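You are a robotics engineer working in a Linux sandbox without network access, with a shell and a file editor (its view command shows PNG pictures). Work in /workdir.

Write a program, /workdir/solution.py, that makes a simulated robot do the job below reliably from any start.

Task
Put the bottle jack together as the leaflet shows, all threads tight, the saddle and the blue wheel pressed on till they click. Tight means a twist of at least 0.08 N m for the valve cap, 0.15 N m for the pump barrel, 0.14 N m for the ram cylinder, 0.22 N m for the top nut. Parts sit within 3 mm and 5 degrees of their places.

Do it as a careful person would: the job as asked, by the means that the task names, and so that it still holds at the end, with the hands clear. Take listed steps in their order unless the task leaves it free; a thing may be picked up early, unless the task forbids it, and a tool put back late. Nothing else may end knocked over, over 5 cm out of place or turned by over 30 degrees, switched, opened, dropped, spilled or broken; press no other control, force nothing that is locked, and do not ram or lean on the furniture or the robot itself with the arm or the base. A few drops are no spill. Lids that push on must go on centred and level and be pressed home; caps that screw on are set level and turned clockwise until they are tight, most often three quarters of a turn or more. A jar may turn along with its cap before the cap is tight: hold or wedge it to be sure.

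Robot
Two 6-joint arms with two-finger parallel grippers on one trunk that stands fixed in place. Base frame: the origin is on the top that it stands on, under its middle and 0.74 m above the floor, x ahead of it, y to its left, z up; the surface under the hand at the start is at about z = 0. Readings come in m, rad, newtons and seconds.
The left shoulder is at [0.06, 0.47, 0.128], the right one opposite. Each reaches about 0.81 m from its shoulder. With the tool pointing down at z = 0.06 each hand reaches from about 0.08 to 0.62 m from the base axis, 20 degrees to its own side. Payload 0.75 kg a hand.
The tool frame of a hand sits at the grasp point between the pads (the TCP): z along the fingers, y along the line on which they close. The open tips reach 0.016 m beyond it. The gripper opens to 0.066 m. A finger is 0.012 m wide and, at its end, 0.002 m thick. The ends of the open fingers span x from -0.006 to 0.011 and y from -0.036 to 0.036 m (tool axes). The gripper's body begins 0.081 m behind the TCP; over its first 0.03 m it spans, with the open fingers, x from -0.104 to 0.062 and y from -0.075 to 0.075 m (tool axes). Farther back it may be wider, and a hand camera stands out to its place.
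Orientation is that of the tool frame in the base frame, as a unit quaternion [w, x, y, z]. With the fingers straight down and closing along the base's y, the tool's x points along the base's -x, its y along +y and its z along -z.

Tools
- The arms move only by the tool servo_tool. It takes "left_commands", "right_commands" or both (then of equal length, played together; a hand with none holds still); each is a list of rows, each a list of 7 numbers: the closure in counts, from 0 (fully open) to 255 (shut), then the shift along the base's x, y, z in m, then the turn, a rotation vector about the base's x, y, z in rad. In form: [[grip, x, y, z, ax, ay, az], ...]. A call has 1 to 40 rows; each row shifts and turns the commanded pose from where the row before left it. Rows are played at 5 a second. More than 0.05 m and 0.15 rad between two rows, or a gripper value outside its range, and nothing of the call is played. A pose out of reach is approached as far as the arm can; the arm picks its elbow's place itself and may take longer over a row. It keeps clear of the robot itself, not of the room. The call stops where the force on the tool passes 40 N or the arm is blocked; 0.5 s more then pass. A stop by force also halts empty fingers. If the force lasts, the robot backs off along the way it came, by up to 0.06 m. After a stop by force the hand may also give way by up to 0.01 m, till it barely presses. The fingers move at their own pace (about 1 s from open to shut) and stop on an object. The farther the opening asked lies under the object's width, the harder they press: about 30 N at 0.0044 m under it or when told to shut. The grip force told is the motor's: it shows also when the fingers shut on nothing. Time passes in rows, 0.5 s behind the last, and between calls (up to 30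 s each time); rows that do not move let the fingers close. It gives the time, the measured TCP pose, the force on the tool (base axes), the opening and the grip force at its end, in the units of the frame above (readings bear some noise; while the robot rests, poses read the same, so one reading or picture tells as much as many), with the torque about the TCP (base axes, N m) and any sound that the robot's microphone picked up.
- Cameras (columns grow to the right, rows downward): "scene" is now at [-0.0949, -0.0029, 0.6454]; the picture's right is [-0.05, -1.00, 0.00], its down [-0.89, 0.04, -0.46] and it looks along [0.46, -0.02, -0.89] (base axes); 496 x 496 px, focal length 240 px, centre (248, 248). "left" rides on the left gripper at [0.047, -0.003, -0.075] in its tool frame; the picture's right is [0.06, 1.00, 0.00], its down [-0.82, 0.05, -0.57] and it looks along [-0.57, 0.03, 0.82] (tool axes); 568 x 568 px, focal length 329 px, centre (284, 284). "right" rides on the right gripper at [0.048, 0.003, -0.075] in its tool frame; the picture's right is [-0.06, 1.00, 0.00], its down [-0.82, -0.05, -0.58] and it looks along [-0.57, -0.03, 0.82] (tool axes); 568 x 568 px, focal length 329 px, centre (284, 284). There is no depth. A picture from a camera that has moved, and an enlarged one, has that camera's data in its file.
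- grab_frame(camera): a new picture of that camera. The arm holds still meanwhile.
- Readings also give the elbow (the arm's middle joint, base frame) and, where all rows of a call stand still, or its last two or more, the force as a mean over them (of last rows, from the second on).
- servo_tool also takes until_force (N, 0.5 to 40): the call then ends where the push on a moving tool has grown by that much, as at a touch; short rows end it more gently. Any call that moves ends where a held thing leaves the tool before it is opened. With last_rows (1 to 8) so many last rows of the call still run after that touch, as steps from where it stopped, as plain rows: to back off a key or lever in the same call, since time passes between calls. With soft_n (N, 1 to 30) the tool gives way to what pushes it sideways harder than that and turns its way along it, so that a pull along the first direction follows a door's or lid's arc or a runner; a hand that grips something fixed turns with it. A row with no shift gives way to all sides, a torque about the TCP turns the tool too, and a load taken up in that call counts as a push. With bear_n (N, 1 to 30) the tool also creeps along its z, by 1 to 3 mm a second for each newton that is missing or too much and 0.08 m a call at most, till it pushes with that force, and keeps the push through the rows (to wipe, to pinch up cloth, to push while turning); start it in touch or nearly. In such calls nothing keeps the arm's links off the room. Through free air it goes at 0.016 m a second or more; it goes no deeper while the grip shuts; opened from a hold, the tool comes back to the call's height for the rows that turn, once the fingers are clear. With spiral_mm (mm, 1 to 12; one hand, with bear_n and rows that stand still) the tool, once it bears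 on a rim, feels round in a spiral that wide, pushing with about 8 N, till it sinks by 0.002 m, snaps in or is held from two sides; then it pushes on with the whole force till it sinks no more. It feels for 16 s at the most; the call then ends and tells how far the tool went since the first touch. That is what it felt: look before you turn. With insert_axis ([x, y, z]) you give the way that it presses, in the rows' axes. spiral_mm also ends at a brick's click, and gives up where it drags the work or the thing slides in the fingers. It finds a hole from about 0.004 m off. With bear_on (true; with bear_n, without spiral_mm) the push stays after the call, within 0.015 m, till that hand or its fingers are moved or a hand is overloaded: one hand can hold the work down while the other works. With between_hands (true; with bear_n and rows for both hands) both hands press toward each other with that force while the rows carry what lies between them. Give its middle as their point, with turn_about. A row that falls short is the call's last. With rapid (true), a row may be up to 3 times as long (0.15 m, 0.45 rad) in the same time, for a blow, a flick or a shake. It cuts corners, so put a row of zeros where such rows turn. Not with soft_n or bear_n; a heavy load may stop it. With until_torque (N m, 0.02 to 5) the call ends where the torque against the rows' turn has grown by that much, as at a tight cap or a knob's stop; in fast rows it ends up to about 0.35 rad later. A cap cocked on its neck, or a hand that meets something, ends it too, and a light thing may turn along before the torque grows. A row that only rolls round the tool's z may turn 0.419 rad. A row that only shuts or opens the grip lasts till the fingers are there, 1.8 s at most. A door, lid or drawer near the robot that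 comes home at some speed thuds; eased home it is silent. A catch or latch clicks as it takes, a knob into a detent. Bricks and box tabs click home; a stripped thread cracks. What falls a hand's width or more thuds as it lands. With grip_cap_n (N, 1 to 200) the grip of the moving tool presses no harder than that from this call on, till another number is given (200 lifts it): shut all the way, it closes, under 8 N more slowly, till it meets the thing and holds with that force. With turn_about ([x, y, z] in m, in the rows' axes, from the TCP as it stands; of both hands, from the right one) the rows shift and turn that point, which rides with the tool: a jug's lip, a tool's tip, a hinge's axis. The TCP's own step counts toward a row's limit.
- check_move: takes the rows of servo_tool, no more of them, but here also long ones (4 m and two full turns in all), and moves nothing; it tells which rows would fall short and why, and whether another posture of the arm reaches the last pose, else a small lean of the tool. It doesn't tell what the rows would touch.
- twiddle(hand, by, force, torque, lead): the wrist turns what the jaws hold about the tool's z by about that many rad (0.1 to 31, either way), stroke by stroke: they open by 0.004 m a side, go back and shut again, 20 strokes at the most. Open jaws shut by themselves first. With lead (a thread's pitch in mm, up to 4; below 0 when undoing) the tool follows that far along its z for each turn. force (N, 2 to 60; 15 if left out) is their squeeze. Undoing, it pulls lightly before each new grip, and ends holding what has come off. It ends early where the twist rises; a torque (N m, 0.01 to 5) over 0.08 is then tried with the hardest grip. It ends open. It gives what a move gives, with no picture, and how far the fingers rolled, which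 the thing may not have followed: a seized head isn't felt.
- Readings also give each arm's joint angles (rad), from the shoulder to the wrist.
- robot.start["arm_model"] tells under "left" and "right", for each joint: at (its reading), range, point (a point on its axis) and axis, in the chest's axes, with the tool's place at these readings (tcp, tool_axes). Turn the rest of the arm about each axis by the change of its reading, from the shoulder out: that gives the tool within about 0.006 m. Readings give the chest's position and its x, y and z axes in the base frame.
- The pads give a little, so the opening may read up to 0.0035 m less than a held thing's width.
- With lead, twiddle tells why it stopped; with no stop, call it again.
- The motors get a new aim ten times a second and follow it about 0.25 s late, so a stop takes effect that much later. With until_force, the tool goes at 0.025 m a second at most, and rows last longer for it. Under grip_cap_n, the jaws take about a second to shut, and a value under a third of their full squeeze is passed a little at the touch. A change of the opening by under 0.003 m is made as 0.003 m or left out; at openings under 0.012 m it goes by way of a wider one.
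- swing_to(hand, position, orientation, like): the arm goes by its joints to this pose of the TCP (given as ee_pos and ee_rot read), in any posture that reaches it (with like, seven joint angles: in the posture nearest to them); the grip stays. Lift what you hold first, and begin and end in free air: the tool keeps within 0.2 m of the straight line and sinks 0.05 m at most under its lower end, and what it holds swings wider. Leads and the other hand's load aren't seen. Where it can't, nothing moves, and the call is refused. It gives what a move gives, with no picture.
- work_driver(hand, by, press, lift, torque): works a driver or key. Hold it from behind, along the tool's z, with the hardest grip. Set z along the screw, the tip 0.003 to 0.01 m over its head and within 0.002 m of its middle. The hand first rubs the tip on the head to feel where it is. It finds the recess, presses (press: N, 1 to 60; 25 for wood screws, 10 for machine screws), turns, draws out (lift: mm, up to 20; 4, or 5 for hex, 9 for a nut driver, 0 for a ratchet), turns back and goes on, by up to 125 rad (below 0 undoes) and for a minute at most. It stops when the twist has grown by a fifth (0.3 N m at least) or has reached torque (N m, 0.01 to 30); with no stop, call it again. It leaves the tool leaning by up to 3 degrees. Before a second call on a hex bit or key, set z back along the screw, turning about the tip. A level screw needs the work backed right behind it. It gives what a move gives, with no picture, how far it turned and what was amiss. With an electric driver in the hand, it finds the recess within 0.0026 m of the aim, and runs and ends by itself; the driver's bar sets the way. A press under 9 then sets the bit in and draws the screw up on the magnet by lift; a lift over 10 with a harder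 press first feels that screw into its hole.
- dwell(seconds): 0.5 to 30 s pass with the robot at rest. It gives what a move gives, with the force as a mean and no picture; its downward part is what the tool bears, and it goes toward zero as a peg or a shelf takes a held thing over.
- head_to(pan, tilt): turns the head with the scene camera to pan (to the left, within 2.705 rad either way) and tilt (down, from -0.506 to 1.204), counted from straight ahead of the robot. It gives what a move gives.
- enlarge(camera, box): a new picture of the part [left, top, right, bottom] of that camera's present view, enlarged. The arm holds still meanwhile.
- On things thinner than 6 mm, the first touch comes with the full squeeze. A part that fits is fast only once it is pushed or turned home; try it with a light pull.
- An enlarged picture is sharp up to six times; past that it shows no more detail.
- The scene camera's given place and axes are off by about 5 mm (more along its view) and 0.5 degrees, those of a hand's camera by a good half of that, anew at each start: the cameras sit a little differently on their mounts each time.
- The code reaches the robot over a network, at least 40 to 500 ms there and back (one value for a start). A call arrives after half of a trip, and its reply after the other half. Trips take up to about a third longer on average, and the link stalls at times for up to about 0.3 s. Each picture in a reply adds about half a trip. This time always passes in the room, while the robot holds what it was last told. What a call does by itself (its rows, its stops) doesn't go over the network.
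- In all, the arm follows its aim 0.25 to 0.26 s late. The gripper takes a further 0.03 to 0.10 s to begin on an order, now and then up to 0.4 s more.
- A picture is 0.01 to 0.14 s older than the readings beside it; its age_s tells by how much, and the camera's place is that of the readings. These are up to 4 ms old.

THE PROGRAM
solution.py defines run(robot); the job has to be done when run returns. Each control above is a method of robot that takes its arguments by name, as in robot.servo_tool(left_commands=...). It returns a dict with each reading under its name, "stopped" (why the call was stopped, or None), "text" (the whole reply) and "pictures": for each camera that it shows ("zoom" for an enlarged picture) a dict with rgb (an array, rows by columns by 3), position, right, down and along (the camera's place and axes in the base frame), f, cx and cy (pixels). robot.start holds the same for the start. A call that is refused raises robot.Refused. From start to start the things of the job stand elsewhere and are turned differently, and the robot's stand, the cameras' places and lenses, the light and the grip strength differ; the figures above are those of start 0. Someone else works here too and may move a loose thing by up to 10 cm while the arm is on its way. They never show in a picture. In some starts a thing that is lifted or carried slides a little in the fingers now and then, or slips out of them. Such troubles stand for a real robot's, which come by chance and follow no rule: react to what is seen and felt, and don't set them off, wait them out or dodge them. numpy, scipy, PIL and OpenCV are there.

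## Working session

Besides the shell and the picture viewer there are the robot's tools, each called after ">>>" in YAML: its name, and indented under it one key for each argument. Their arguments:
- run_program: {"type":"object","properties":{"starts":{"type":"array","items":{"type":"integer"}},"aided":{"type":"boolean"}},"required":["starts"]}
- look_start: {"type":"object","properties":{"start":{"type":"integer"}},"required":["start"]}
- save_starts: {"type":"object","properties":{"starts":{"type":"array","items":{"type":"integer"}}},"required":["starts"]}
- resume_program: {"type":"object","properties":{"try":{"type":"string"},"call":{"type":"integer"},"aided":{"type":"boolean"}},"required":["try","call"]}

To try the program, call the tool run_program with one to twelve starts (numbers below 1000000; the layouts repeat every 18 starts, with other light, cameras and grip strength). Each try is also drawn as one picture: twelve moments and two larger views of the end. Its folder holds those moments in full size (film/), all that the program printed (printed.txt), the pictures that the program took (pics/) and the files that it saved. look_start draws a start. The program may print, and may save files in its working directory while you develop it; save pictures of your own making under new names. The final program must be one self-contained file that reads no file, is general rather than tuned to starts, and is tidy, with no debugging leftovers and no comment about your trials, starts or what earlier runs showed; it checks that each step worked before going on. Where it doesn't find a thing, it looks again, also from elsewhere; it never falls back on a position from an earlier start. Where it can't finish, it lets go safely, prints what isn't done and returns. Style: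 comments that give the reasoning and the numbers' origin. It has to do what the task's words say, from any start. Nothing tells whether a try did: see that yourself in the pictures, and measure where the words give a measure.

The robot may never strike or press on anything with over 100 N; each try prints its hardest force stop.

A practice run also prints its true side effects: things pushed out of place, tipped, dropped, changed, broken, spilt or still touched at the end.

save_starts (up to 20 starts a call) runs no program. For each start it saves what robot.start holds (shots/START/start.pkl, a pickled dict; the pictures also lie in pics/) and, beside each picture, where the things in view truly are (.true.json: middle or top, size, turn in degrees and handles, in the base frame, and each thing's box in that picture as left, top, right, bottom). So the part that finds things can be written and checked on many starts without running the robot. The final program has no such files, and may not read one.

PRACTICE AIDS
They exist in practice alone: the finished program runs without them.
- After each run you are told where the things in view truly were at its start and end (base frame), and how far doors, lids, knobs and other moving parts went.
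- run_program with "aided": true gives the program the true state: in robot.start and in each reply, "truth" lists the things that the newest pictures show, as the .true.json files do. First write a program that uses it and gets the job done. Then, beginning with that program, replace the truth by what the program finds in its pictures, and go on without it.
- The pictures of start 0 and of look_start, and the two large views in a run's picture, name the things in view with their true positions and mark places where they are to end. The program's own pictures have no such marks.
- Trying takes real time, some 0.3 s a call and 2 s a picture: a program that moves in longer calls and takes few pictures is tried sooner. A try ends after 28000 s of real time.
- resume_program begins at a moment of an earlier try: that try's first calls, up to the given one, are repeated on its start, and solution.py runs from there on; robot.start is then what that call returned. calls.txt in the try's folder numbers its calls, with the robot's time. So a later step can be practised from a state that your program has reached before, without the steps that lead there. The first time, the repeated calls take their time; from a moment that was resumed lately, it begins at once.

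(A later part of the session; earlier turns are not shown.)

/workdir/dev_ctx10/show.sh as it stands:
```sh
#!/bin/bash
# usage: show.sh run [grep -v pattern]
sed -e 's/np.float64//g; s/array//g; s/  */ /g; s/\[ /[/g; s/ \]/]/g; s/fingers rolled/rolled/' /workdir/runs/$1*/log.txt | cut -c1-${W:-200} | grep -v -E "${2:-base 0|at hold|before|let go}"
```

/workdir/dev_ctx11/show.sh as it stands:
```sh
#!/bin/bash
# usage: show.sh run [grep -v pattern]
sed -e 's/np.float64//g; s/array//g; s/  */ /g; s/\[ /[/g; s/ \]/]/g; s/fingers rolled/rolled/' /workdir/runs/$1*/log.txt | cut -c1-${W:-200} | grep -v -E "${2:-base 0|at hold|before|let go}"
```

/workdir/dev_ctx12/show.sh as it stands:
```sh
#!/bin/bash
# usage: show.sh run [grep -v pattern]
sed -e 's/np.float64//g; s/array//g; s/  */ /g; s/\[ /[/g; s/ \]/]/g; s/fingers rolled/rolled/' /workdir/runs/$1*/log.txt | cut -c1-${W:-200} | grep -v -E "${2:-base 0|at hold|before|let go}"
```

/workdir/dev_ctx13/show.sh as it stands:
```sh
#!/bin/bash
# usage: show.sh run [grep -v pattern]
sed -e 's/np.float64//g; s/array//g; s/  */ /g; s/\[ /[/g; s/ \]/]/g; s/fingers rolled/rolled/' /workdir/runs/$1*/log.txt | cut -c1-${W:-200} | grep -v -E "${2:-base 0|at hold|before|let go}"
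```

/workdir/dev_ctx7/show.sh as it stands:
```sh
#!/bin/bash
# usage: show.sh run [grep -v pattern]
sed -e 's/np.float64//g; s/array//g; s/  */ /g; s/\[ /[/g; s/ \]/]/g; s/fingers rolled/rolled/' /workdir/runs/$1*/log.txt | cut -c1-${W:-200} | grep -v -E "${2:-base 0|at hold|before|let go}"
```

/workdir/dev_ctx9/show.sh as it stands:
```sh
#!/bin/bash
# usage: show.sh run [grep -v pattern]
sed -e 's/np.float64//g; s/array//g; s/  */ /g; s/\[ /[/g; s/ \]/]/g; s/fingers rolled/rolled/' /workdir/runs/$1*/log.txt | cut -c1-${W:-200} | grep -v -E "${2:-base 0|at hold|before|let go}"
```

```bash
cd /workdir/dev && sed -n 270,567p m9_job.py
```

```text
        """Set the load down wherever that is easiest. A ring goes back on its rack if it can; on the
        table the fingertips stand out beyond it, and it falls that little."""
        (thing, _), rooms = arm.load, {arm: self.room(arm)}
        racked = [Site(rooms, thing.kind, thing.T)] if thing.kind in RINGS and thing.T[2, 3] > 0.01 else []
        station, lean, _, cant, _ = arm.hold
        lift = (FLUSH - station + 6 * abs(np.sin(lean)) + 8 * abs(np.sin(cant))) * MM if thing.kind in RINGS else 0
        for sites, fall in ((racked, 0), (stages(rooms, thing.kind, [arm.T[:3, 3]], lift), lift)):
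            cost, tool, site = min(((*site.best(arm, arm.hold), site) for site in sites),
                                   key=lambda offer: offer[0], default=(np.inf, None, None))
            if cost < np.inf:
                self.put(arm, site.T, tool)
                thing.T = shifted(thing.T, -Z * fall)
                return
        raise Trouble("there is no place to set the %s down" % thing.kind)

    def rake(self, thing):
        """Push a thing that no hand can take toward free room, with closed fingers. It has to be looked for anew then."""
        skin, centre = carry(thing.T, skin_of(thing.kind)), thing.centre * [1, 1, 0]
        rooms = rooms_of(self, self.bodies(without=[thing]))
        ways = sorted((turn(Z * yaw) for yaw in np.arange(0, FULL, FULL / 16)), key=lambda way: -sum(
            rooms[self.arms["left"]].gap(skin + way @ Y * far, table=False) for far in (0.01, 0.04, 0.06)))
        shares = (0.8, 0.55) if thing.T[2, 2] < -0.5 else (0.55, 0.75)   # what stands on its head is pushed over
        for way, share, cant, lean, roll, arm in itertools.product(ways[:9], shares, (0, 25, -25), (0, 30, -30), (0, HALF), rooms):
            height, (across, along, up) = share * skin[:, 2].max(), ((skin - centre) @ way).T
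            # The fingers' backs slope by one in two.
            behind = np.min((along - (up - height) / 2)[(up > height - 2 * MM) & (np.abs(across) < 0.012)], initial=0) - 3 * MM
            tool = pose(centre + way @ [0, behind, height], way @ turn(Z * roll) @ DOWN @ turn(X * cant * DEG) @ turn(Y * lean * DEG)) @ pose(-TIPS)
            path = [shifted(tool, Z * 0.05), tool, shifted(tool, way @ Y * 0.045)]
            if all(leeway(q) > 0 and rooms[arm].clearance(q, 0, enough=MM) > 0 for q in map(arm.joints, path)):
                log("rake", thing.kind, arm.side, way @ Y, share, cant, lean, roll, behind * 1e3)
                self.park(self.other(arm))
                arm.grip(0.002)
                self.travel(arm, arm.joints(path[0]))
                for by in (0.02, 0):
                    arm.settle_at(shifted(tool, Z * by))
                self.loose.remove(thing)
                arm.line_to(path[2], speed=0.004)
                self.draw_back(arm)
                raise Trouble("the %s had to be pushed out of its corner" % thing.kind)
        raise Trouble("no hand can get at the %s" % thing.kind)

    def set_aside(self, thing, places):
        """Take one step toward getting a thing clear of the base at these places."""
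        thing = blocker(self, thing, None) or thing
        move = move_aside(self, thing, places)
        if move is None:
            self.rake(thing)
        log("aside", thing.kind, move.cost, move.arm.side, move.goal.T[:3, 3] * 1e3)
        if self.pick(thing, move):
            self.put(move.arm, move.goal.T, move.leave)

    def slide_base(self, slide):
        """Pull the base along by its post. The aim is always a centimetre ahead, so it runs on till the base follows."""
        arm = slide.arm
        self.park(self.other(arm))
        arm.open_to(0.05)
        self.travel(arm, arm.joints(drawn_back(self.base.T @ slide.hold, 0.07)))
        start = upright(self.check_base(arm, arm.look()))
        self.close_on(arm, start @ slide.hold, "base")
        if abs(arm.width - HOLDS["base"][0] * MM) > 6 * MM and abs(arm.width - 0.023) > 3.5 * MM:
            raise Trouble("the fingers did not close on the base's post")
        hold, scale = inv(start) @ arm.T, np.array([1, 1, 0, 0, 0, 0.1])
        whole = row_between(start, slide.goal) * scale
        length, wound = np.linalg.norm(whole), np.zeros(6)
        # Pulling up by some 9 N takes that much off the table's friction.
        arm.play([np.r_[Z * 0.008, 0, 0, 0]])
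        for _ in range(2):
            for _ in range(10 + int(length / 0.003)):
                self.base.T = upright(arm.T @ inv(hold))
                done = row_between(start, self.base.T) * scale @ whole / length
                if done > length - 0.002:
                    break
                wound += arm.step_to(between(start, slide.goal, min(1, (max(done, 0) + 0.01) / length)) @ hold)
                log("drag", done * 1e3, step_between(slide.goal, arm.T @ inv(hold)) * ([1e3] * 3 + [1 / DEG] * 3), arm.force, arm.width * 1e3)
            # The post twists in the fingers by some degrees, which has to be made up for.
            pic = arm.look()
            share, seen, _ = self.base_in(pic, arm)
            log("dragged", share, step_between(slide.goal, pic.T @ seen) * ([1e3] * 3 + [1 / DEG] * 3))
            if share > 0.45:
                self.base.T = upright(pic.T @ seen)
                hold = inv(self.base.T) @ arm.T
        arm.shift_aim(-wound)
        arm.play([np.r_[-Z * 0.008, 0, 0, 0]])
        self.let_go(arm)
        self.measure_base()

    def place_base(self):
        """See to it that the base stands where the arms reach all of it and the handle has room."""
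        for _ in range(3):
            slide = None if suits(self, self.base.T, 1.7) else best_slide(self)
            if slide is None:
                return
            log("slide", slide.arm.side, slide.cost, (slide.goal - self.base.T)[:2, 3], wrap(yaw_of(slide.goal) - yaw_of(self.base.T)) / DEG, [t.kind for t in slide.in_the_way(self)])
            for _ in range(12):
                for thing in slide.in_the_way(self)[:1]:
                    self.set_aside(thing, slide.places)
            if slide.in_the_way(self):
                raise Trouble("the base's way can't be cleared")
            self.slide_base(slide)


# ---------------------------------------------------------------- the job

PATIENCE = 7200   # seconds after which no step is tried anew; the job takes about a third of that


class Job(Hands):

    def fetch(self, seat):
        """Take a part for that seat, by way of the table if need be. Gives the arm, and its tool's pose at the seat."""
        for arm in self.arms.values():
            if arm.load:
                site = seat_site({arm: Room(arm, self.bodies())}, seat, self.base)
                cost, tool = site.best(arm, arm.hold) if arm.load[0].kind == seat.kind else (np.inf, None)
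                if cost < np.inf:
                    return arm, tool
                self.set_down(arm)
        for _ in range(12):
            things = [thing for thing in self.loose if thing.kind == seat.kind]
            if not things:
                raise Trouble("the %s is not to be seen" % seat.kind)
            thing = min(things, key=lambda thing: np.linalg.norm(thing.centre - self.base.centre))
            if thing.doubtful:
                self.inspect(thing)
                continue
            other = blocker(self, thing, seat)
            if other:
                self.set_aside(other, [self.base.T])
                continue
            move = first_move(self, thing, seat)
            if move is None:
                self.rake(thing)
            log("plan", seat.kind, move.cost, move.arm.side, "tilts", [round(np.arccos(np.clip(-T[2, 2], -1, 1)) / DEG) for T in (move.take, move.leave)], "to", move.goal.T[:3, 3] * 1e3, "cam", (inv(self.base.T) @ move.leave)[:2, 0], "hold", move.hold)
            if self.pick(thing, move):
                if move.goal.seat:
                    return move.arm, move.leave
                self.put(move.arm, move.goal.T, move.leave)
        raise Trouble("the %s can't be taken" % seat.kind)

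    def bring(self, arm, seat, tool):
        """Bring the load to just before its seat. Gives the tool's pose with it seated."""
        out = self.base.T[:3, :3] @ seat.way
        self.park(self.other(arm))
        self.travel(arm, arm.joints(shifted(self.aim(arm, self.base.T @ seat.entry, tool), out * (seat.clear + 0.024))))
        base = None
        for back in (seat.clear + 0.012, seat.depth + 0.002):
            pic = arm.look()
            swivelled = self.check_load(arm, pic)
            base = self.check_base(arm, pic, base)
            tool = self.aim(arm, base @ seat.entry, tool)
            if swivelled and not seat_site({arm: self.room(arm)}, seat, self.base).admits(arm, tool):
                raise Trouble("the %s has swivelled in the fingers" % seat.kind)
            self.advance(arm, tool, out, back)
        for _ in range(4):
            left, aside = self.miss(arm, tool, out)
            if aside > 0.5 * MM:
                arm.step_to(shifted(tool, out * max(left - 0.5 * MM, seat.depth + 0.7 * MM)))
                log("trim", state(arm, tool, out))
        return tool

    @staticmethod
    def miss(arm, tool, out):
        """How far the load's leading end is from where it is with the tool at that pose: along the way in, and across it."""
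        end = arm.load[1][:3, 3]
        off = carry(arm.T, end) - carry(tool, end)
        return off @ out, np.linalg.norm(np.cross(off, out))

    def advance(self, arm, tool, out, back, tries=2):
        """Go in till the tool is that far back from a pose. Steps that all go the same way leave the joints' friction
        as it is, so each takes out what the last one strayed by. It ends where the hand doesn't follow."""
        left, stuck = self.miss(arm, tool, out)[0], 0
        for _ in range(40):
            if left < back + MM or stuck == tries:
                break
            was = left
            arm.step_to(shifted(tool, out * max(back, left - np.clip(0.4 * (left - back), 0.003, 0.014))))
            left = self.miss(arm, tool, out)[0]
            stuck = stuck + 1 if left > was - 0.7 * MM else 0
            log("advance", state(arm, tool, out))

    def push_in(self, arm, seat, tool):
        """Push the load in lightly. Where it catches on a rim, feel round for the way in. Gives how far it is short of its seat."""
        out = self.base.T[:3, :3] @ seat.way

        def left():
            return self.miss(arm, tool, out)[0]

        # Under the spiral's 8 N a washer or a spring would swivel out of the fingers.
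        frail = seat.kind in ("washer", "spring")
        self.advance(arm, tool, out, seat.depth - 0.003, tries=1 if frail else 2)
        for radius in (0, 1.7, 2.5, 3.3, 4) if frail else (0, 3, 4):
            if radius and frail:
                reply = self.circle(arm, radius * MM)
                log("circle", state(arm, tool, out, reply))
            elif radius:
                reply = self.bear(arm, -out, 8, spiral_mm=radius)
                log("spiral", state(arm, tool, out, reply))
            was = np.inf
            for _ in range(12):
                if left() > was - 0.5 * MM:
                    break
                was = left()
                # A push strays sideways, so a long bore is followed in steps once the part is in it.
                if seat.short + 0.02 < was < seat.depth - 0.008:
                    self.advance(arm, tool, out, seat.short + 0.01)
                reply = self.bear(arm, -out, 2 if frail else 4, 1 + np.clip(left() - seat.short, 0, 0.016) / 0.016)
                log("bear", state(arm, tool, out, reply))
            if self.miss(arm, tool, out)[1] > 0.007:   # it has slid off beside its seat
                break
            # Fingers that have taken a valve low meet the port first; let go, it drops the rest.
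            if left() < seat.short + (7 if seat.kind == "valve" else 2.5) * MM:
                return left()
        raise Trouble("the %s does not go in" % seat.kind)

    def push_lever_home(self, arm, seat, tool):
        """Slide the lever along the fork's floor up to its back wall, which brings the holes in line.
        Where its nose catches in a hole of the fork, it tries again nearer to either side."""
        out, across = self.base.T[:3, :2].T
        home, left = shifted(tool, -out * np.linalg.norm(seat.entry - seat.T) + Z * self.miss(arm, tool, Z)[0]), 0
        self.ease(arm)
        for aside in (0, 1.5, -1.5, 3, -3):
            lane = shifted(home, across * aside * MM)
            if aside:
                arm.step_to(shifted(lane, out * (left + 0.002)))
            self.advance(arm, lane, out, 0)
            reply = self.bear(arm, -out, 3, 2)
            log("home", aside, state(arm, home, out, reply))
            left = self.miss(arm, home, out)[0]
            if left < 2.2 * MM:
                return
        raise Trouble("the lever does not go home")

    def withdraw(self, arm, seat):
        """Get a hand clear of whatever it was at, with its load if it has one."""
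        if arm.load:
            out = self.base.T[:3, :3] @ seat.way
            off = (arm.T @ arm.load[1] - self.base.T @ seat.entry)[:3, 3]
            start, far = arm.T, seat.clear + 0.02 - off @ out
            if np.linalg.norm(np.cross(off, out)) > 0.015 or far < 0:
                out, far = Z, max(0, 0.05 - carry(arm.T @ arm.load[1], skin_of(arm.load[0].kind))[:, 2].min())
            self.ease(arm)
            arm.jolted = True
            for by in np.arange(0.005, far + 0.01, 0.012):
                arm.step_to(shifted(start, out * by))
        elif self.room(arm).clearance(arm.q, arm.width) < 0.012 or arm.T[2, 3] < 0.15:
            self.let_go(arm)

    def insert(self, seat):
        """Fetch the part and put it on its seat. Gives the arm, which still holds it, and its tool's pose."""
        for last in (False, False, True):
            arm, tool = self.fetch(seat)
            tool, thing = self.bring(arm, seat, tool), arm.load[0]
            self.clicks = arm.clicks
            if seat.kind == "seal":   # there is no room for a finger between it and its spigot, so it drops the last bit
                arm.step_to(shifted(tool, Z * seat.short))
                log("lowered", state(arm, tool, Z))
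                return arm, tool
            short = self.push_in(arm, seat, tool)
            # The cylinder's ends look alike, but only one has a thread. The other sinks to the floor of the ring.
            if seat.kind != "cylinder" or short > 0.4 * seat.short or not thing.either_way or last:
                return arm, tool
            self.withdraw(arm, seat)
            self.set_down(arm)
            thing.T, thing.either_way = thing.T @ overturned(EITHER_WAY["cylinder"]), False

    def free_roll(self, arm, tool, width):
        """How far the open hand can roll back and forth from that pose, within its range and without touching."""
        room, q, roll = self.room(arm), arm.joints(tool), np.eye(6)[5]

        def free(angle):
            return leeway(q + roll * angle) > 0 and room.clearance(q + roll * angle, width, enough=0.005, tips=False) > 2 * MM

        return [max([0, *itertools.takewhile(free, sign * np.arange(0.04, HALF, 0.04))], key=abs) for sign in (-1, 1)]

    def screw(self, arm, seat, tool):
        """Turn the part till it is tight, in strokes as long as there is room for."""
        kind, (torque, pitch) = seat.kind, SCREWED[seat.kind]
        size, (station, *_) = HOLDS[kind]
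        width = min(OPEN, (size + (18 if kind == "nut" else 12)) * MM)
        thread = FULL * seat.short / (pitch * MM)

        def rolled(T, angle, down=0.0):
            return T @ pose(PAD + Z * down, Z * angle) @ pose(-PAD)

        # Each stroke starts with the pads squarely on the part's axis.
        square = self.base.T @ seat.T @ hold_on(Hold(station))
        square = rolled(square, yaw_of(inv(square) @ tool))
        low, high = self.free_roll(arm, square, width)
        low, high = min(low, -stroke(kind) / 2), max(high, stroke(kind) / 2)
        low = max(low, min(-HALF / 2, high - HALF) - 0.6 * (kind == "nut"))
        flats = FULL / 6 if kind == "nut" else 0.01   # the fingers must come back onto the nut's flats
        log("strokes", low, high)
        self.ease(arm)
        arm.load, turned, stops, firm = None, 0, 0, 0
        for _ in range(int(2.5 * thread / min(high - low, HALF)) + 8):
            back = low + (turned - low) % flats
            start = rolled(square, back, min(0, turned / thread - 1) * seat.short)
            arm.grip(width)
```

```bash
cd /workdir/dev && W=170 ./show.sh 050_start120 "base 0|at hold|before|let go|stroke|press" | awk -F'[][]' '$2>1850' | head -90
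```

```text
[1854] tips -0.595 1
[1859] seated saddle 0.686 0.686 [-0.6 -0.09 1.08] 0.273
[1859] saved 13 wall 4045 cpu 270 clock 2570
[1859] plan spring 0.280 right tilts [15, 15] to [214.95 -41.63 56.] cam [0.93 -0.25] hold Hold(station=14.5, lean=-0.2617993877991494, aside=0, cant=0, rise=0)
[1862] refind spring 0.832 [0.26 1.58 0.] 5.484
[1867] gripped 21.400 [0.22 -0.05 -0.04 -1. -2.38 -1.01]
[1873] load spring False 21.400 ((0.33), ([0.4 , 0.55, 0.14, -0.07, 0.01, 0.02])) ((0.46), ([0.47, 0.49, 1.07, -0.37, -0.57, 0.1]))
[1874] advance left 31.3 side [0.75 -1.27 0.] tilt [0.34 -0.03 -0.23] F [-1.9 -4.1 -1.2] w 21.4 
[1875] advance left 26.5 side [1.31 -0.06 0.] tilt [0.17 0.09 0.03] F [0.7 0.7 1.9] w 21.4 
[1876] advance left 23.0 side [1.33 -0.74 0.] tilt [0.18 0.07 0.16] F [0. 0.3 2.4] w 21.4 
[1877] advance left 20.4 side [1.25 -0.49 0.] tilt [0.35 0.09 0.28] F [0.5 0.7 2.4] w 21.4 
[1878] advance left 17.6 side [-0.26 0.88 0.] tilt [-0.38 -0.48 -0.17] F [-0.7 0.1 2.4] w 21.4 
[1880] load spring False 21.400 ((0.47), ([0.13, 0.03, 0.03, -0.05, -0.04, 0.01])) ((0.47), ([0.26, 0.05, -0.06, -0.36, -0.32, 0.09]))
[1881] advance left 12.4 side [0.68 -0.84 0.] tilt [-0.08 -0.01 0.03] F [1.3 2.9 -0.5] w 21.4 
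[1882] advance left 9.0 side [0.7 -1.93 0.] tilt [-0.06 -0.01 0.26] F [-0.7 -0.2 1.5] w 21.4 
[1883] advance left 5.9 side [0.2 -0.89 0.] tilt [-0.1 0.15 0.19] F [-1.8 -4.8 0.5] w 21.4 
[1884] trim left 6.3 side [0.89 0.85 0.] tilt [0.21 -0.22 0.11] F [0.5 1.2 1.1] w 21.4 
[1885] trim left 5.4 side [-0.21 -1.08 0.] tilt [-0.13 0.13 -0.] F [-0.5 -1.7 0.] w 21.4 
[1886] trim left 5.6 side [-0.08 -0.66 0.] tilt [-0.16 0.04 0.26] F [-0.4 -0.7 0.5] w 21.4 
[1887] trim left 5.8 side [-0.15 -0.11 0.] tilt [-0.08 -0.02 0.08] F [1.2 1.2 0.4] w 21.4 
[1888] advance left 2.6 side [-0.21 -0.8 0.] tilt [-0.14 -0.03 -0.19] F [-0.6 0.1 2.1] w 21.4 
[1889] bear left -0.0 side [-0.21 -0.43 0.] tilt [-0.26 -0.24 -0.03] F [0.23 -0.09 4.8] w 21.4 
[1890] bear left -0.0 side [-0.21 -0.43 0.] tilt [-0.26 -0.24 -0.03] F [-0.62 -1.12 3.75] w 21.4 
[1897] seated spring 0.775 0.775 [0.1 -0.1 -0.5] 0.897
[1897] saved 14 wall 4110 cpu 274 clock 2613
[1897] plan plunger 0.434 left tilts [0, 0] to [214.58 -41.89 40.5] cam [-0.97 -0.26] hold Hold(station=40, lean=0.0, aside=0, cant=0, rise=0)
[1901] refind plunger 0.805 [1.28 2.28 0.] -7.275
[1906] gripped 23.500 [-0.73 -1.53 -0.24 5.01 -1.53 8.16]
[1912] load plunger False 23.500 ((0.45), ([-0.63, -0.19, -0.31, -0.22, 0.01, -0.])) ((0.49), ([-0.78, -0.28, -0.16, -0.61, 0.06, -0.01]))
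[1913] advance left 51.2 side [0.83 0.03 0.] tilt [-0.27 0.71 -0.24] F [4.4 -13.7 1.5] w 23.5 
[1914] advance left 48.5 side [0.59 -0.07 0.] tilt [-0.17 -0.41 0.05] F [3.6 -13. 1.2] w 23.5 
[1916] load plunger False 23.500 ((0.43), ([-0.06, -0.13, 0.07, 0.03, 0.01, -0.])) ((0.46), ([-0.12, -0.19, 0.21, 0.96, 0.05, -0.]))
[1917] advance left 37.4 side [-0.92 0.52 0.] tilt [-0.01 -0.13 0.09] F [2.2 -7.2 1.6] w 23.5 
[1918] advance left 32.6 side [-0.68 0.71 0.] tilt [-0.16 -0.2 0.06] F [1.4 -3.9 2.1] w 23.5 
[1919] advance left 28.5 side [-1.4 0.85 0.] tilt [-0.01 -0.13 0.03] F [0.3 -3.7 2.] w 23.5 
[1920] advance left 26.9 side [-1.16 0.97 0.] tilt [-0.08 0.01 0.03] F [-2.2 6.2 -1.5] w 23.5 
[1921] advance left 23.5 side [-1.1 -0.04 0.] tilt [0.1 -0.17 0.] F [0.5 -2.6 1.8] w 23.5 
[1922] trim left 23.3 side [-1.1 -0.04 0.] tilt [0.1 -0.17 0.] F [-1.2 5.3 -0.5] w 23.5 
[1923] trim left 23.2 side [-1.1 -0.04 0.] tilt [0.1 -0.17 0.] F [-1.8 4.9 -0.4] w 23.5 
[1924] trim left 21.6 side [-1.33 1.14 0.] tilt [-0.44 0.38 0.13] F [-3.8 10.4 -2.6] w 23.5 
[1925] trim left 20.4 side [0.29 -0.1 0.] tilt [-0.15 0.16 -0.1] F [2.9 -6.8 1.5] w 23.5 
[1926] advance left 13.9 side [-0.88 -0.07 0.] tilt [-0.16 0.16 -0.15] F [3.9 -11.1 0.2] w 23.5 
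[1927] bear left 0.7 side [-0.88 -0.29 0.] tilt [0.37 -0.4 -0.15] F [2.96 -9.9 3.36] w 23.5 
[1928] bear left 0.7 side [-0.88 -0.29 0.] tilt [0.37 -0.4 -0.15] F [2.09 -7.66 5.77] w 23.5 
[1935] seated plunger 0.707 0.707 [-0.15 0.02 -0.45] 0.336
[1935] saved 15 wall 4181 cpu 276 clock 2659
[1935] plan lever 0.417 right tilts [0, 0] to [184.24 -5.44 93.] cam [-1. 0.] hold Hold(station=52, lean=-1.5707963267948966, aside=0, cant=0, rise=0)
[1939] other way 0.791
[1939] refind lever 0.968 [1.12 -4.57 0.] -0.126
[1944] gripped 15.300 [-0.05 -0.05 0.08 4.32 -2.23 2.21]
[1947] travel right True 1 73
[1950] load lever False 15.300 ((0.49), ([0.19, 0.47, 0.44, 0.05, 0.12, 0.05])) ((0.51), ([0.4 , 0.53, -0.01, 0.14, 0.6 , 0.12]))
[1951] advance left 38.3 side [0.78 -0.48 0.] tilt [0.1 -0.18 0.16] F [-2. -6.7 -2.8] w 15.3 
[1952] advance left 37.7 side [0.87 0.56 0.] tilt [-0.11 -0.08 0.15] F [0.4 0.3 0.7] w 15.3 
[1953] advance left 35.5 side [0.55 0.05 0.] tilt [-0.11 -0.07 0.14] F [0.5 2.1 0.7] w 15.3 
[1954] advance left 32.1 side [0.42 0.06 0.] tilt [-0.21 -0.02 0.11] F [1.6 0.6 0.4] w 15.3 
[1955] advance left 28.4 side [0.85 0.45 0.] tilt [-0.16 0.09 0.23] F [-0.5 0.5 1.7] w 15.3 
[1957] load lever False 15.300 ((0.5), ([0.18, 0.05, -0.07, 0.02, 0.09, 0.1])) ((0.52), ([0.19, 0.05, -0.5 , 0.06, 0.71, 0.12]))
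[1958] advance left 26.0 side [0.62 1.32 0.] tilt [-0.28 0.41 -0.36] F [-0.1 0.5 -0.1] w 15.3 
[1959] advance left 22.5 side [1.18 -0.17 0.] tilt [-0.08 0.06 0.09] F [0.6 0.9 -0.2] w 15.3 
[1960] advance left 19.0 side [1.34 0.46 0.] tilt [-0.28 0.16 0.06] F [-0.3 -0.3 0.5] w 15.3 
[1961] trim left 18.5 side [1.02 -0.01 0.] tilt [0.08 0.12 0.22] F [-0.8 -4. -2.1] w 15.3 
[1962] trim left 18.4 side [1.26 0.7 0.] tilt [-0.28 0.16 -0.05] F [0. 1. -0.6] w 15.3 
[1963] trim left 18.3 side [1.25 0.7 0.] tilt [-0.28 0.16 -0.05] F [-0.3 0.2 -1.8] w 15.3 
[1964] trim left 18.2 side [1.06 0.16 0.] tilt [-0.07 0.07 -0.04] F [-0.8 -1.1 -1.4] w 15.3 
[1965] advance left 16.1 side [0.93 0.12 0.] tilt [0.14 -0.03 -0.05] F [-0.6 -0.9 0.1] w 15.3 
[1966] advance left 15.0 side [0.41 0.42 0.] tilt [0.12 -0.03 0.45] F [0.9 1.1 -0.8] w 15.3 
[1967] bear left -0.3 side [0.3 0.71 0.] tilt [-0.38 0.24 0.18] F [0.48 0.52 2.89] w 15.3 
[1968] bear left -0.3 side [0.31 0.51 0.] tilt [-0.38 0.25 0.33] F [0.33 0.23 4.11] w 15.3 
[1970] advance left 2.0 side [1.08 0.89 -0.11] tilt [0.14 -0.01 -0.05] F [-2.4 -7.5 1.2] w 15.3 
[1971] advance left 1.7 side [1.07 0.89 -0.23] tilt [0.19 -0.16 0.1] F [0.6 -1.3 1.8] w 15.3 
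[1972] advance left -0.0 side [0.87 0.72 -0.49] tilt [-0.18 -0.12 -0.16] F [2.7 4.8 4.3] w 15.3 
[1973] home 0 left -0.9 side [1.32 1.09 -0.56] tilt [-0.04 -0.58 0.22] F [0.71 -7.41 0.82] w 15.3 
[1979] seated lever 0.761 0.761 [0.12 -0.28 -0.37] 1.069
[1979] saved 16 wall 4268 cpu 277 clock 2708
[1979] rake pin right [0. 1. 0.] 0.550 0 0 0 -16.658
[1992] TROUBLE the pin had to be pushed out of its corner
[1992] saved trouble1992 wall 4295 cpu 284 clock 2733
[2004] refresh True []
[2004] stock []
[2007] unsuited pin [0.17 0.01] -50.226
[2007] saved placed wall 4388 cpu 363 clock 2748
[2011] stock ['pin']
[2011] rake pin right [0. 1. 0.] 0.550 0 0 0 -16.670
[2024] TROUBLE the pin had to be pushed out of its corner
[2024] saved trouble2024 wall 4437 cpu 369 clock 2809
[2036] refresh True []
[2036] stock []
[2039] unsuited pin [0.17 0.01] -50.203
[2039] saved placed wall 4530 cpu 447 clock 2824
```

```bash
cd /workdir/dev && for s in 120 124 121; do echo == $s; W=170 ./show.sh 050_start$s "zzzz" | grep -E "slide|dragged|unsuited|TROUBLE|saved placed|plan pin|rake" | awk '{k=$2" "$3; if (k!=p || $2!="unsuited") print; p=k}' | head -50; done
```

```text
== 120
[78] unsuited pin [0.13 -0.02] -91.146
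[78] slide right 0.184 [0.05 0.15] 45.000 ['cylinder']
[128] dragged 0.216 [4.58 -10.78 -9.39 -5.93 -0.36 -3.6]
[130] dragged 0.147 [6.58 -9.91 -6.33 -6.55 -3.25 -0.02]
[140] saved placed wall 502 cpu 87 clock 251
[234] TROUBLE the fingers did not close on the cap
[250] saved placed wall 676 cpu 107 clock 394
[521] TROUBLE the base is not where it was
[539] saved placed wall 1261 cpu 126 clock 823
[604] TROUBLE the washer does not go in
[624] TROUBLE the washer has swivelled in the fingers
[650] saved placed wall 1532 cpu 145 clock 990
[692] TROUBLE the washer does not go in
[712] TROUBLE the washer has swivelled in the fingers
[740] saved placed wall 1771 cpu 160 clock 1134
[1979] rake pin right [0. 1. 0.] 0.550 0 0 0 -16.658
[1992] TROUBLE the pin had to be pushed out of its corner
[2007] unsuited pin [0.17 0.01] -50.226
[2007] saved placed wall 4388 cpu 363 clock 2748
[2011] rake pin right [0. 1. 0.] 0.550 0 0 0 -16.670
[2024] TROUBLE the pin had to be pushed out of its corner
[2039] unsuited pin [0.17 0.01] -50.203
[2039] saved placed wall 4530 cpu 447 clock 2824
[2043] rake pin right [0. 1. 0.] 0.550 0 0 0 -16.669
[2061] TROUBLE the pin had to be pushed out of its corner
[2076] unsuited pin [0.17 0.01] -50.223
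[2076] saved placed wall 4679 cpu 531 clock 2904
[2080] rake pin right [0. 1. 0.] 0.550 0 0 0 -16.660
[2089] TROUBLE the pin had to be pushed out of its corner
[2104] unsuited pin [0.17 0.01] -50.212
[2104] saved placed wall 4823 cpu 619 clock 2978
[2108] rake pin right [0. 1. 0.] 0.550 0 0 0 -16.660
[2119] TROUBLE the pin had to be pushed out of its corner
[2134] unsuited pin [0.17 0.01] -50.204
[2134] saved placed wall 4971 cpu 705 clock 3053
[2138] rake pin right [-0.38 0.92 0.] 0.550 0 0 0 -19.256
[2156] TROUBLE the pin had to be pushed out of its corner
[2171] unsuited pin [0.17 0.01] -50.225
[2171] saved placed wall 5125 cpu 794 clock 3133
[2175] rake pin right [-0.38 0.92 0.] 0.550 0 0 0 -24.258
[2188] TROUBLE the pin had to be pushed out of its corner
[2203] saved placed wall 5199 cpu 804 clock 3211
[2207] rake pin right [-0.38 0.92 0.] 0.550 0 0 3.142 -34.403
[2220] TROUBLE the pin had to be pushed out of its corner
== 124
[58] unsuited washer [0.3 0.04] -52.528
[58] unsuited handle [0.28 0.04] -37.528
[58] unsuited washer [0.3 0.04] -67.528
[58] slide left 0.306 [-0.13 0.02] -105.000 []
[94] dragged 0.352 [2.97 -0.12 -1.17 3.27 0.18 3.81]
[96] dragged 0.308 [3.52 -1.92 -1.56 4.84 0.77 4.51]
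[105] saved placed wall 504 cpu 96 clock 219
[1232] TROUBLE the fingers did not close on the tank
[1248] saved placed wall 2421 cpu 177 clock 1697
[1780] rake pin right [0.71 0.71 0.] 0.750 25 -30 0 -11.665
[1791] TROUBLE the pin had to be pushed out of its corner
[1806] saved placed wall 3607 cpu 221 clock 2396
[1810] rake pin right [0. 1. 0.] 0.550 25 30 0 -13.354
[1828] TROUBLE the pin had to be pushed out of its corner
[1843] saved placed wall 3656 cpu 229 clock 2444
[1847] rake pin right [0. 1. 0.] 0.550 25 30 0 -13.621
[1865] TROUBLE the pin had to be pushed out of its corner
[1880] saved placed wall 3706 cpu 237 clock 2493
[1884] rake pin right [0. 1. 0.] 0.550 25 30 0 -13.333
[1902] TROUBLE the pin had to be pushed out of its corner
[1917] saved placed wall 3754 cpu 246 clock 2542
[1921] rake pin right [0. 1. 0.] 0.550 25 30 0 -13.404
[1939] TROUBLE the pin had to be pushed out of its corner
[1954] saved placed wall 3802 cpu 254 clock 2590
[1958] rake pin right [0. 1. 0.] 0.550 25 30 0 -13.609
[1976] TROUBLE the pin had to be pushed out of its corner
[1991] saved placed wall 3852 cpu 262 clock 2638
[1995] rake pin right [0. 1. 0.] 0.550 25 30 0 -13.620
[2013] TROUBLE the pin had to be pushed out of its corner
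[2028] saved placed wall 3902 cpu 271 clock 2687
[2032] rake pin right [0. 1. 0.] 0.550 25 30 0 -13.609
[2050] TROUBLE the pin had to be pushed out of its corner
== 121
[56] slide left 0.195 [-0. 0.05] -60.000 []
[86] dragged 0.154 [1.03 -8.77 2.04 -2.78 -0.89 0.72]
[88] dragged 0.175 [-3.48 -10.79 3.65 -2.21 3.85 8.6]
[97] unsuited handle [0.32 0.11] -43.203
[97] slide left 0.192 [-0. -0.] -15.000 []
[113] dragged 0.555 [0.75 -0.66 -0.08 0.06 0.09 6.51]
[117] dragged 0.556 [1.01 -1.69 -0.06 0.07 0.09 1.91]
[126] saved placed wall 478 cpu 81 clock 248
[904] TROUBLE the right arm was stopped in row 2 (right hand): the arm was blocked; the commanded pose is now the measured one
[908] TROUBLE the right arm was stopped in row 5 (right hand): the force on the tool passed its limit at 40 N (the readings are from after the stop); the commanded pose i
[913] TROUBLE the right arm was stopped in row 3 (right hand): the force on the tool passed its limit at 40 N (the readings are from after the stop); the commanded pose i
[916] TROUBLE the right arm was stopped in row 6 (right hand): the force on the tool passed its limit at 40 N (the readings are from after the stop); the commanded pose i
[944] saved placed wall 1919 cpu 150 clock 1346
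[1887] plan pin 0.972 right tilts [30, 30] to [335.46 117.56 93.] cam [0. 0.87] hold Hold(station=46, lean=-1.0471975511965976, aside=0, cant=0, rise=0)
[1926] TROUBLE the pin does not go in
[1947] TROUBLE the pin has swivelled in the fingers
[1974] saved placed wall 4188 cpu 232 clock 2731
[1974] plan pin 1.994 right tilts [30, 30] to [345.21 127.31 93.] cam [0. 0.87] hold Hold(station=46, lean=-1.0471975511965976, aside=0, cant=0, rise=0)
[2024] TROUBLE the pin does not go in
[2086] TROUBLE the base is not where it was
[2107] saved placed wall 4681 cpu 289 clock 2933
[2110] plan pin 0.429 left tilts [15, 15] to [194.8 55.2 9.8] cam [-0.92 0.29] hold Hold(station=46, lean=1.8325957145940461, aside=0, cant=0, rise=0)
[2133] plan pin 0.996 left tilts [30, 30] to [384.05 172.28 93.] cam [0. 0.87] hold Hold(station=46, lean=-1.0471975511965976, aside=0, cant=0, rise=0)
[2165] TROUBLE the pin does not go in
[2186] TROUBLE the pin has swivelled in the fingers
[2211] saved placed wall 4998 cpu 347 clock 3114
[2211] plan pin 1.771 left tilts [30, 30] to [396.88 196.33 93.] cam [0. 0.87] hold Hold(station=46, lean=-1.0471975511965976, aside=0, cant=0, rise=0)
[2266] TROUBLE the base is not where it was
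[2284] TROUBLE the base is not where it was
```

```bash
cd /workdir/dev && W=190 ./show.sh 050_start121 "zzzz" | awk -F'[][]' '$2>=1840 && $2<=1950' | head -80; cat v.py
```

```text
[1843] at hold [0.22 -0.2 -1.09 2.36 -0.37 2.55]
[1844] gripped 15.500 [0.64 0.38 -0.9 2.53 4.01 -6.43]
[1847] travel left True 1 32
[1850] load lever False 15.500 ((0.5), ([-0.57, 1.07, -0.47, 0.02, -0.12, -0.33])) ((0.55), ([-1.3 , 1.14, -0.42, 0.11, 0.26, -0.3]))
[1850] base 0.743 [0.17 -0.24 -0.9 -0.16 0.04 0.13]
[1851] advance left 38.0 side [0.88 -2.1 0.] tilt [-0.4 0.13 -0.4] F [7.4 -8.9 0.] w 15.5 
[1852] advance left 34.9 side [-0.57 0.42 0.] tilt [0.22 0.08 0.3] F [6. -8.7 -0.8] w 15.5 
[1853] advance left 31.7 side [-0.25 0.42 0.] tilt [0.26 -0.07 0.32] F [3.4 -5.3 -0.1] w 15.5 
[1854] advance left 31.6 side [-0.08 0.58 0.] tilt [0.16 -0.02 0.01] F [-0.3 0.5 -1.5] w 15.5 
[1855] advance left 29.7 side [1.53 0.04 0.] tilt [-0.21 -0.48 0.02] F [2.5 -3.6 -0.1] w 15.5 
[1857] load lever False 15.500 ((0.51), ([-0.1 , 0.06, -0.07, 0. , 0.01, 0.])) ((0.52), ([-0.72, 0.07, -0.19, 0.07, 0.61, -0.]))
[1857] base 0.740 [-0.01 0.04 -0.21 -0.02 -0.1 -0.1]
[1858] advance left 24.0 side [1.43 1.49 0.] tilt [-0.06 -0.07 -0.05] F [2.6 -3.4 0.1] w 15.5 
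[1859] advance left 20.3 side [0.76 1.18 0.] tilt [-0.06 -0.07 0.13] F [3.3 -4. 0.] w 15.5 
[1860] trim left 22.6 side [0.37 0.81 0.] tilt [-0.11 -0.18 -0.39] F [-2.2 3.5 -2.9] w 15.5 
[1861] trim left 22.7 side [0.75 0.98 0.] tilt [-0.11 -0.17 -0.04] F [-1.4 0.7 -2.4] w 15.5 
[1862] trim left 22.8 side [0.75 0.88 0.] tilt [-0.11 -0.17 -0.04] F [-3.5 3.4 -3.1] w 15.5 
[1863] trim left 26.3 side [1.45 0.14 0.] tilt [-0.17 -0.27 -0.06] F [-4.5 5.6 -3.4] w 15.5 
[1864] advance left 25.5 side [1.57 -0.37 0.] tilt [-0.22 -0.37 -0.05] F [0.4 -1.6 -0.2] w 15.5 
[1865] advance left 21.2 side [0.89 0.83 0.] tilt [-0.16 -0.27 -0.13] F [2.2 -1.5 0.4] w 15.5 
[1866] advance left 20.0 side [0.79 0.26 0.] tilt [-0.22 -0.38 -0.02] F [1.6 -1.3 0.6] w 15.5 
[1867] advance left 19.1 side [-1.06 -0.2 0.] tilt [0.19 -0.34 -0.12] F [1. -0.3 0.7] w 15.5 
[1868] advance left 18.9 side [-0.96 -0.3 0.] tilt [0.19 -0.34 -0.12] F [-2.4 3.1 2.1] w 15.5 
[1869] advance left 17.7 side [-0.73 -1.1 0.] tilt [0.04 -0.39 -0.11] F [-2.1 1.6 3.9] w 15.6 
[1870] advance left 15.9 side [-0.26 -0.95 0.] tilt [0.05 -0.13 -0.11] F [0.7 -0.5 5.6] w 15.6 
[1871] advance left 15.4 side [-0.35 -0.74 0.] tilt [0.05 -0.13 -0.11] F [0.5 -1.3 2.7] w 15.5 
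[1872] bear left 13.4 side [-0.33 -0.85 0.] tilt [-0.01 -0.23 -0.09] F [3.91 -5.47 5.24] w 15.5 stops so far: 4, the hardest at 40 N
[1873] bear left 13.4 side [-0.43 -0.75 0.] tilt [-0.01 -0.23 -0.09] F [3.16 -4.24 4.01] w 15.5 stops so far: 4, the hardest at 40 N
[1874] spiral left 6.9 side [-0.79 -0.49 0.] tilt [0.05 -0.39 -0.16] F [3.59 -5.2 5.76] w 15.5 the left tool went since the first touch: [-0.0004, 0.0005, -0.0063] | stops so far: 4, the har
[1875] bear left 2.4 side [0.38 -2.3 0.] tilt [0.03 -1.16 -0.13] F [1.04 -1.59 2.98] w 15.5 stops so far: 4, the hardest at 40 N
[1876] bear left 2.3 side [0.38 -2.3 0.] tilt [0.03 -1.16 -0.13] F [3.12 -4.63 4.69] w 15.5 stops so far: 4, the hardest at 40 N
[1878] advance left 2.4 side [-0.48 -0.31 1.82] tilt [-0.15 -0.28 -0.04] F [-2.1 0.9 1.5] w 15.5 
[1879] advance left 2.2 side [-0.16 -0.1 1.53] tilt [-0.06 -0.58 0.38] F [7.2 -11.1 3.5] w 15.5 
[1880] advance left 2.0 side [-0.21 -0.14 1.49] tilt [-0.01 -0.74 0.23] F [6.1 -9.9 5.5] w 15.5 
[1881] home 0 left 0.8 side [-0.11 -0.07 2.32] tilt [-0. -0.48 0.12] F [4.77 -7.23 5.59] w 15.5 stops so far: 4, the hardest at 40 N
[1882] let go [341.78 68.66 108.47] [-1.54 1.69 -0.42]
[1887] base 0.551 [-0.34 0.33 -0.46 -0.05 -0.12 -0.09]
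[1887] seated lever 0.615 0.615 [0.05 0.57 -0.22] 1.466
[1887] saved 16 wall 3947 cpu 226 clock 2596
[1887] plan pin 0.972 right tilts [30, 30] to [335.46 117.56 93.] cam [0. 0.87] hold Hold(station=46, lean=-1.0471975511965976, aside=0, cant=0, rise=0)
[1891] refind pin 0.912 [4.77 -0.91 0.] 1.153
[1900] at hold [0.39 -0.76 -1.07 2.29 -4.23 5.19]
[1901] gripped 18.500 [0.43 -0.68 -1.04 2.76 -4.44 3.46]
[1907] load pin False 18.500 ((0.5), ([-0.8 , -0.36, -0.66, 0.01, 0.02, -0.01])) ((0.42), ([-2.18, -0.25, 0.97, 0.04, -0.16, -0.06]))
[1907] base 0.615 [-0.11 -0.28 -0.26 -0.07 -0.17 0.06]
[1908] advance left 51.4 side [-0.15 0.23 1.43] tilt [-0.14 -0.17 -0.1] F [-1.9 -7.1 -0.9] w 18.5 
[1909] advance left 45.8 side [-0.99 1.55 2.04] tilt [0.37 0.48 0.07] F [-1.5 -3.5 -0.1] w 18.5 
[1911] load pin False 18.500 ((0.5), ([-0.02, -0.07, -0.12, 0.01, 0.03, -0.01])) ((0.45), ([-1.33, 0.05, 1.53, 0.07, -0.19, -0.13]))
[1911] base 0.593 [-0.01 0.03 -0.22 0.13 -0.07 -0.12]
[1912] advance left 40.5 side [-0.41 0.63 1.09] tilt [0.19 0.38 0.27] F [-1.2 -8.4 -1.] w 18.5 
[1913] advance left 37.7 side [-0.29 0.46 -0.71] tilt [0.18 -0.11 0.22] F [-2.2 -8. -0.8] w 18.5 
[1914] advance left 36.2 side [-0.39 0.6 0.95] tilt [0.17 -0.15 -0.26] F [-1.6 -8.7 -2.] w 18.5 
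[1915] trim left 36.1 side [-0.28 0.44 0.95] tilt [0.17 -0.15 -0.26] F [-0.7 -4.1 -1.] w 18.5 
[1916] trim left 35.5 side [-0.56 0.86 1.12] tilt [0.25 0.02 0.25] F [-1.2 -1.5 0.3] w 18.5 
[1917] trim left 34.3 side [-0.06 0.09 2.08] tilt [0.08 0.47 0.01] F [0.4 -1.8 -0.2] w 18.5 
[1918] trim left 34.2 side [-0.03 0.04 1.98] tilt [0.08 0.47 0.01] F [-1.5 -4.6 -0.7] w 18.5 
[1919] advance left 32.0 side [0.58 -0.9 -1.11] tilt [-0.3 -0.26 -0.25] F [-3.2 -8.2 -0.6] w 18.5 
[1920] advance left 31.4 side [0.09 -0.14 -0.79] tilt [-0.07 -0.21 -0.3] F [-1.5 -3.6 -1.] w 18.5 
[1921] bear left 26.1 side [-0.59 0.91 -0.89] tilt [-0.25 -0.76 0.87] F [-4.51 -9.49 0.77] w 18.5 stops so far: 4, the hardest at 40 N
[1922] bear left 26.0 side [-0.6 0.94 -0.89] tilt [-0.25 -0.76 0.87] F [-5.73 -11.62 0.82] w 18.5 stops so far: 4, the hardest at 40 N
[1923] spiral left 18.8 side [-0.97 1.51 -4.59] tilt [-0.22 -1.56 -0.12] F [-7.94 -13.63 0.82] w 18.5 the right tool went since the first touch: [0.0064, 0.0041, -0.003] | stops so far: 4, t
[1924] bear left 18.7 side [-1.17 1.83 -5.37] tilt [-0.61 -2.29 0.72] F [-4.91 -10.14 1.77] w 18.5 stops so far: 4, the hardest at 40 N
[1925] spiral left 11.7 side [-1.14 1.78 -7.04] tilt [-0.43 -2.55 0.09] F [-7.27 -12.95 1.27] w 18.5 the right tool went since the first touch: [0.0061, 0.0033, -0.0014] | stops so far: 4, t
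[1926] bear left 11.4 side [-1.11 1.73 -8.81] tilt [-0.58 -3.24 0.87] F [-4.63 -9.21 1.62] w 18.7 stops so far: 4, the hardest at 40 N
[1926] TROUBLE the pin does not go in
[1926] saved trouble1926 wall 4093 cpu 228 clock 2658
[1940] refresh True []
[1940] stock []
[1943] measure base 0.609 [-0.93 11.84 -0.42 -0.06 -0.29 5.27]
[1947] load pin True 18.500 ((0.19), ([0.56, 0.3 , 0.12, -0.08, 0.03, 0.13])) ((0.4), ([-1.21, 0.12, -0.28, -0.29, 14.45, 0.91]))
[1947] base 0.645 [-0.27 -0.08 -0.38 -0.1 -0.08 -0.08]
[1947] TROUBLE the pin has swivelled in the fingers
[1947] saved trouble1947 wall 4145 cpu 230 clock 2694
"""usage: v.py run call[,call...] [size]  -> /tmp/a.png with overlays"""
from lib import *
def fitted(n): return SHAPE['base']+[s for e in STEPS[:len(STEPS)-n] for s in e.solids]
def draw(e,over=True):
    pic=e['pic']; w=e['text'].split()[0]; B=[]
    if w=='refind': B=[(SHAPE[e['kind']],inv(pic.T)@e['T'])]
    if w=='load': B=[(SHAPE[e['kind']],inv(e['mount'])@e['seen'])]
    if w=='base': B=[(fitted(e['n']),e['Tc'])]
    if w=='seated': B=[(SHAPE[e['kind']],e['Tc']),(fitted(e['n']),e['base'])]
    if w=='stock': B=[(SHAPE[k],inv(pic.T)@T) for k,T,_ in e['things']]
    oth=[(finger_solids(round(e['width']/MM)),inv(e['mount']))] if 'mount' in e else []
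    return overlay(pic,B if over else [],others=oth)
if __name__=='__main__':
    E=entries(sys.argv[1]); size=int(sys.argv[3]) if len(sys.argv)>3 else 400; ims=[]; lab=[]
    for c in sys.argv[2].split(','):
        raw=c.endswith('r'); c=c.rstrip('r'); w=c.lstrip('0123456789'); n=int(c[:len(c)-len(w)])
        e=[e for e in E if e['call']==n and 'pic' in e and e['text'].startswith(w)][-1]
        ims.append(cv2.resize(draw(e,not raw),(size,size),interpolation=cv2.INTER_AREA)); lab.append('%d %s'%(n,e['text'][:26]))
    sheet(ims,min(len(ims),max(1,1300//size)),labels=lab)
```

View /workdir/runs/050_start121/film.png

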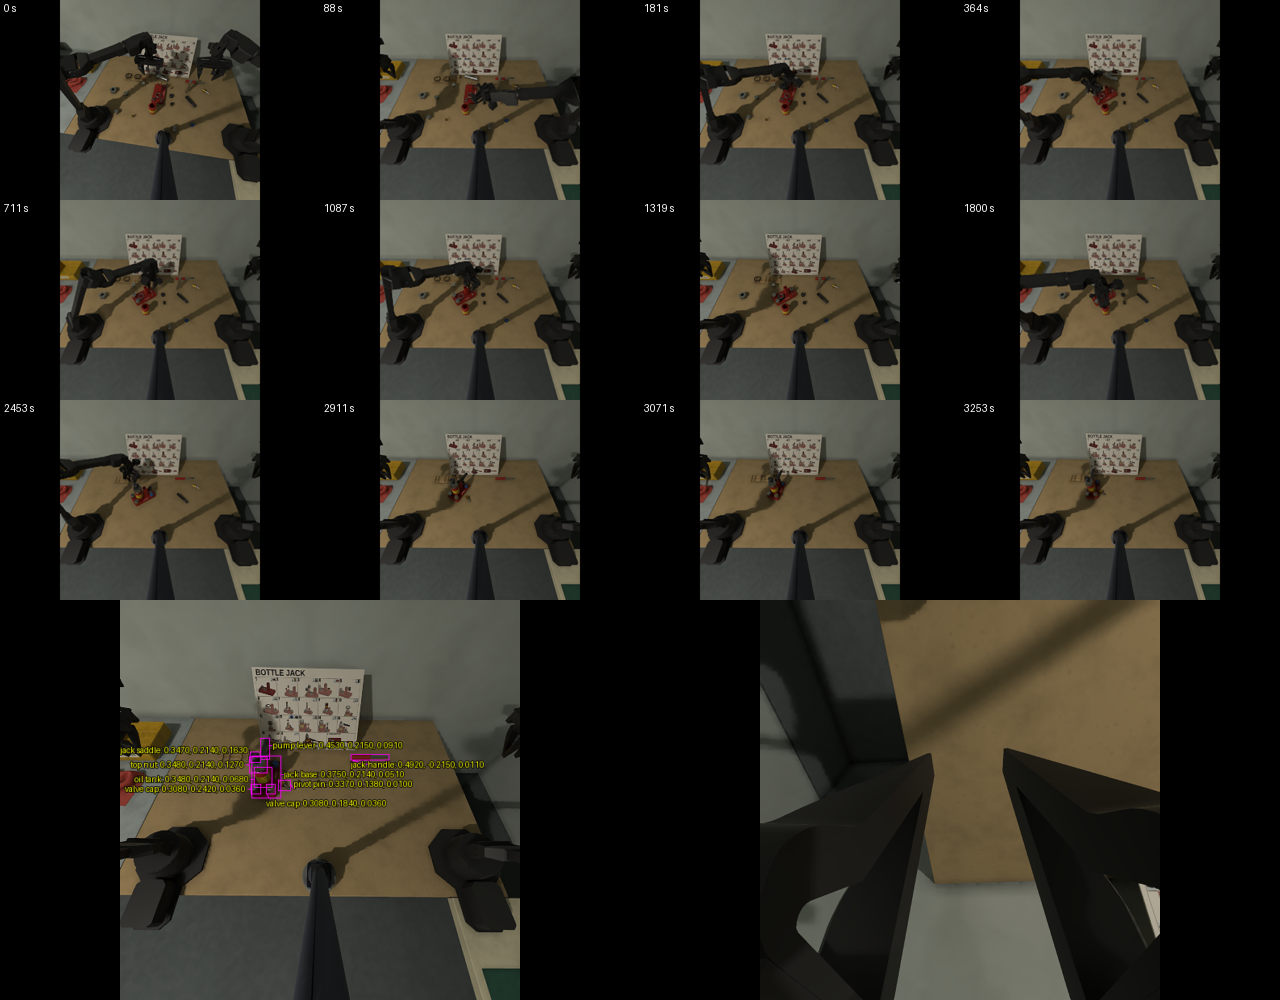

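```bash
cd /workdir/dev && cat tr.py; python3 tr.py 050_start121 "lever,pivot" 1850-2284 | head -50; python3 v.py 050_start121 1887s,1887sr,1907l,1911b,1911lr,1947lr 420
```

```text
"""usage: tr.py run names calls"""
from lib import *
names=sys.argv[2].split(','); a,b=map(int,sys.argv[3].split('-')); last=None
for e in entries(sys.argv[1]):
    if a<=e['call']<=b and e.get('truth'):
        s=' | '.join('%s %s t%s'%(t['name'].split()[-1],[round(v*1e3) for v in t['centre']],t['tilt']) for t in e['truth'] if any(t['name'].endswith(n) for n in names) and 'centre' in t)
        if s!=last: print(e['call'],e['text'][:10],s)
        last=s
1850 load lever lever [347, 60, 138] t1
1857 load lever lever [346, 66, 122] t1
1887 base 0.551 lever [346, 63, 92] t1
1940 stock [] lever [362, 74, 92] t1
2038 stock [] lever [384, 91, 92] t1
2079 base 0.205 lever [421, 130, 92] t1
2180 stock [] lever [442, 163, 92] t1
2260 base 0.166 lever [453, 215, 91] t1
```

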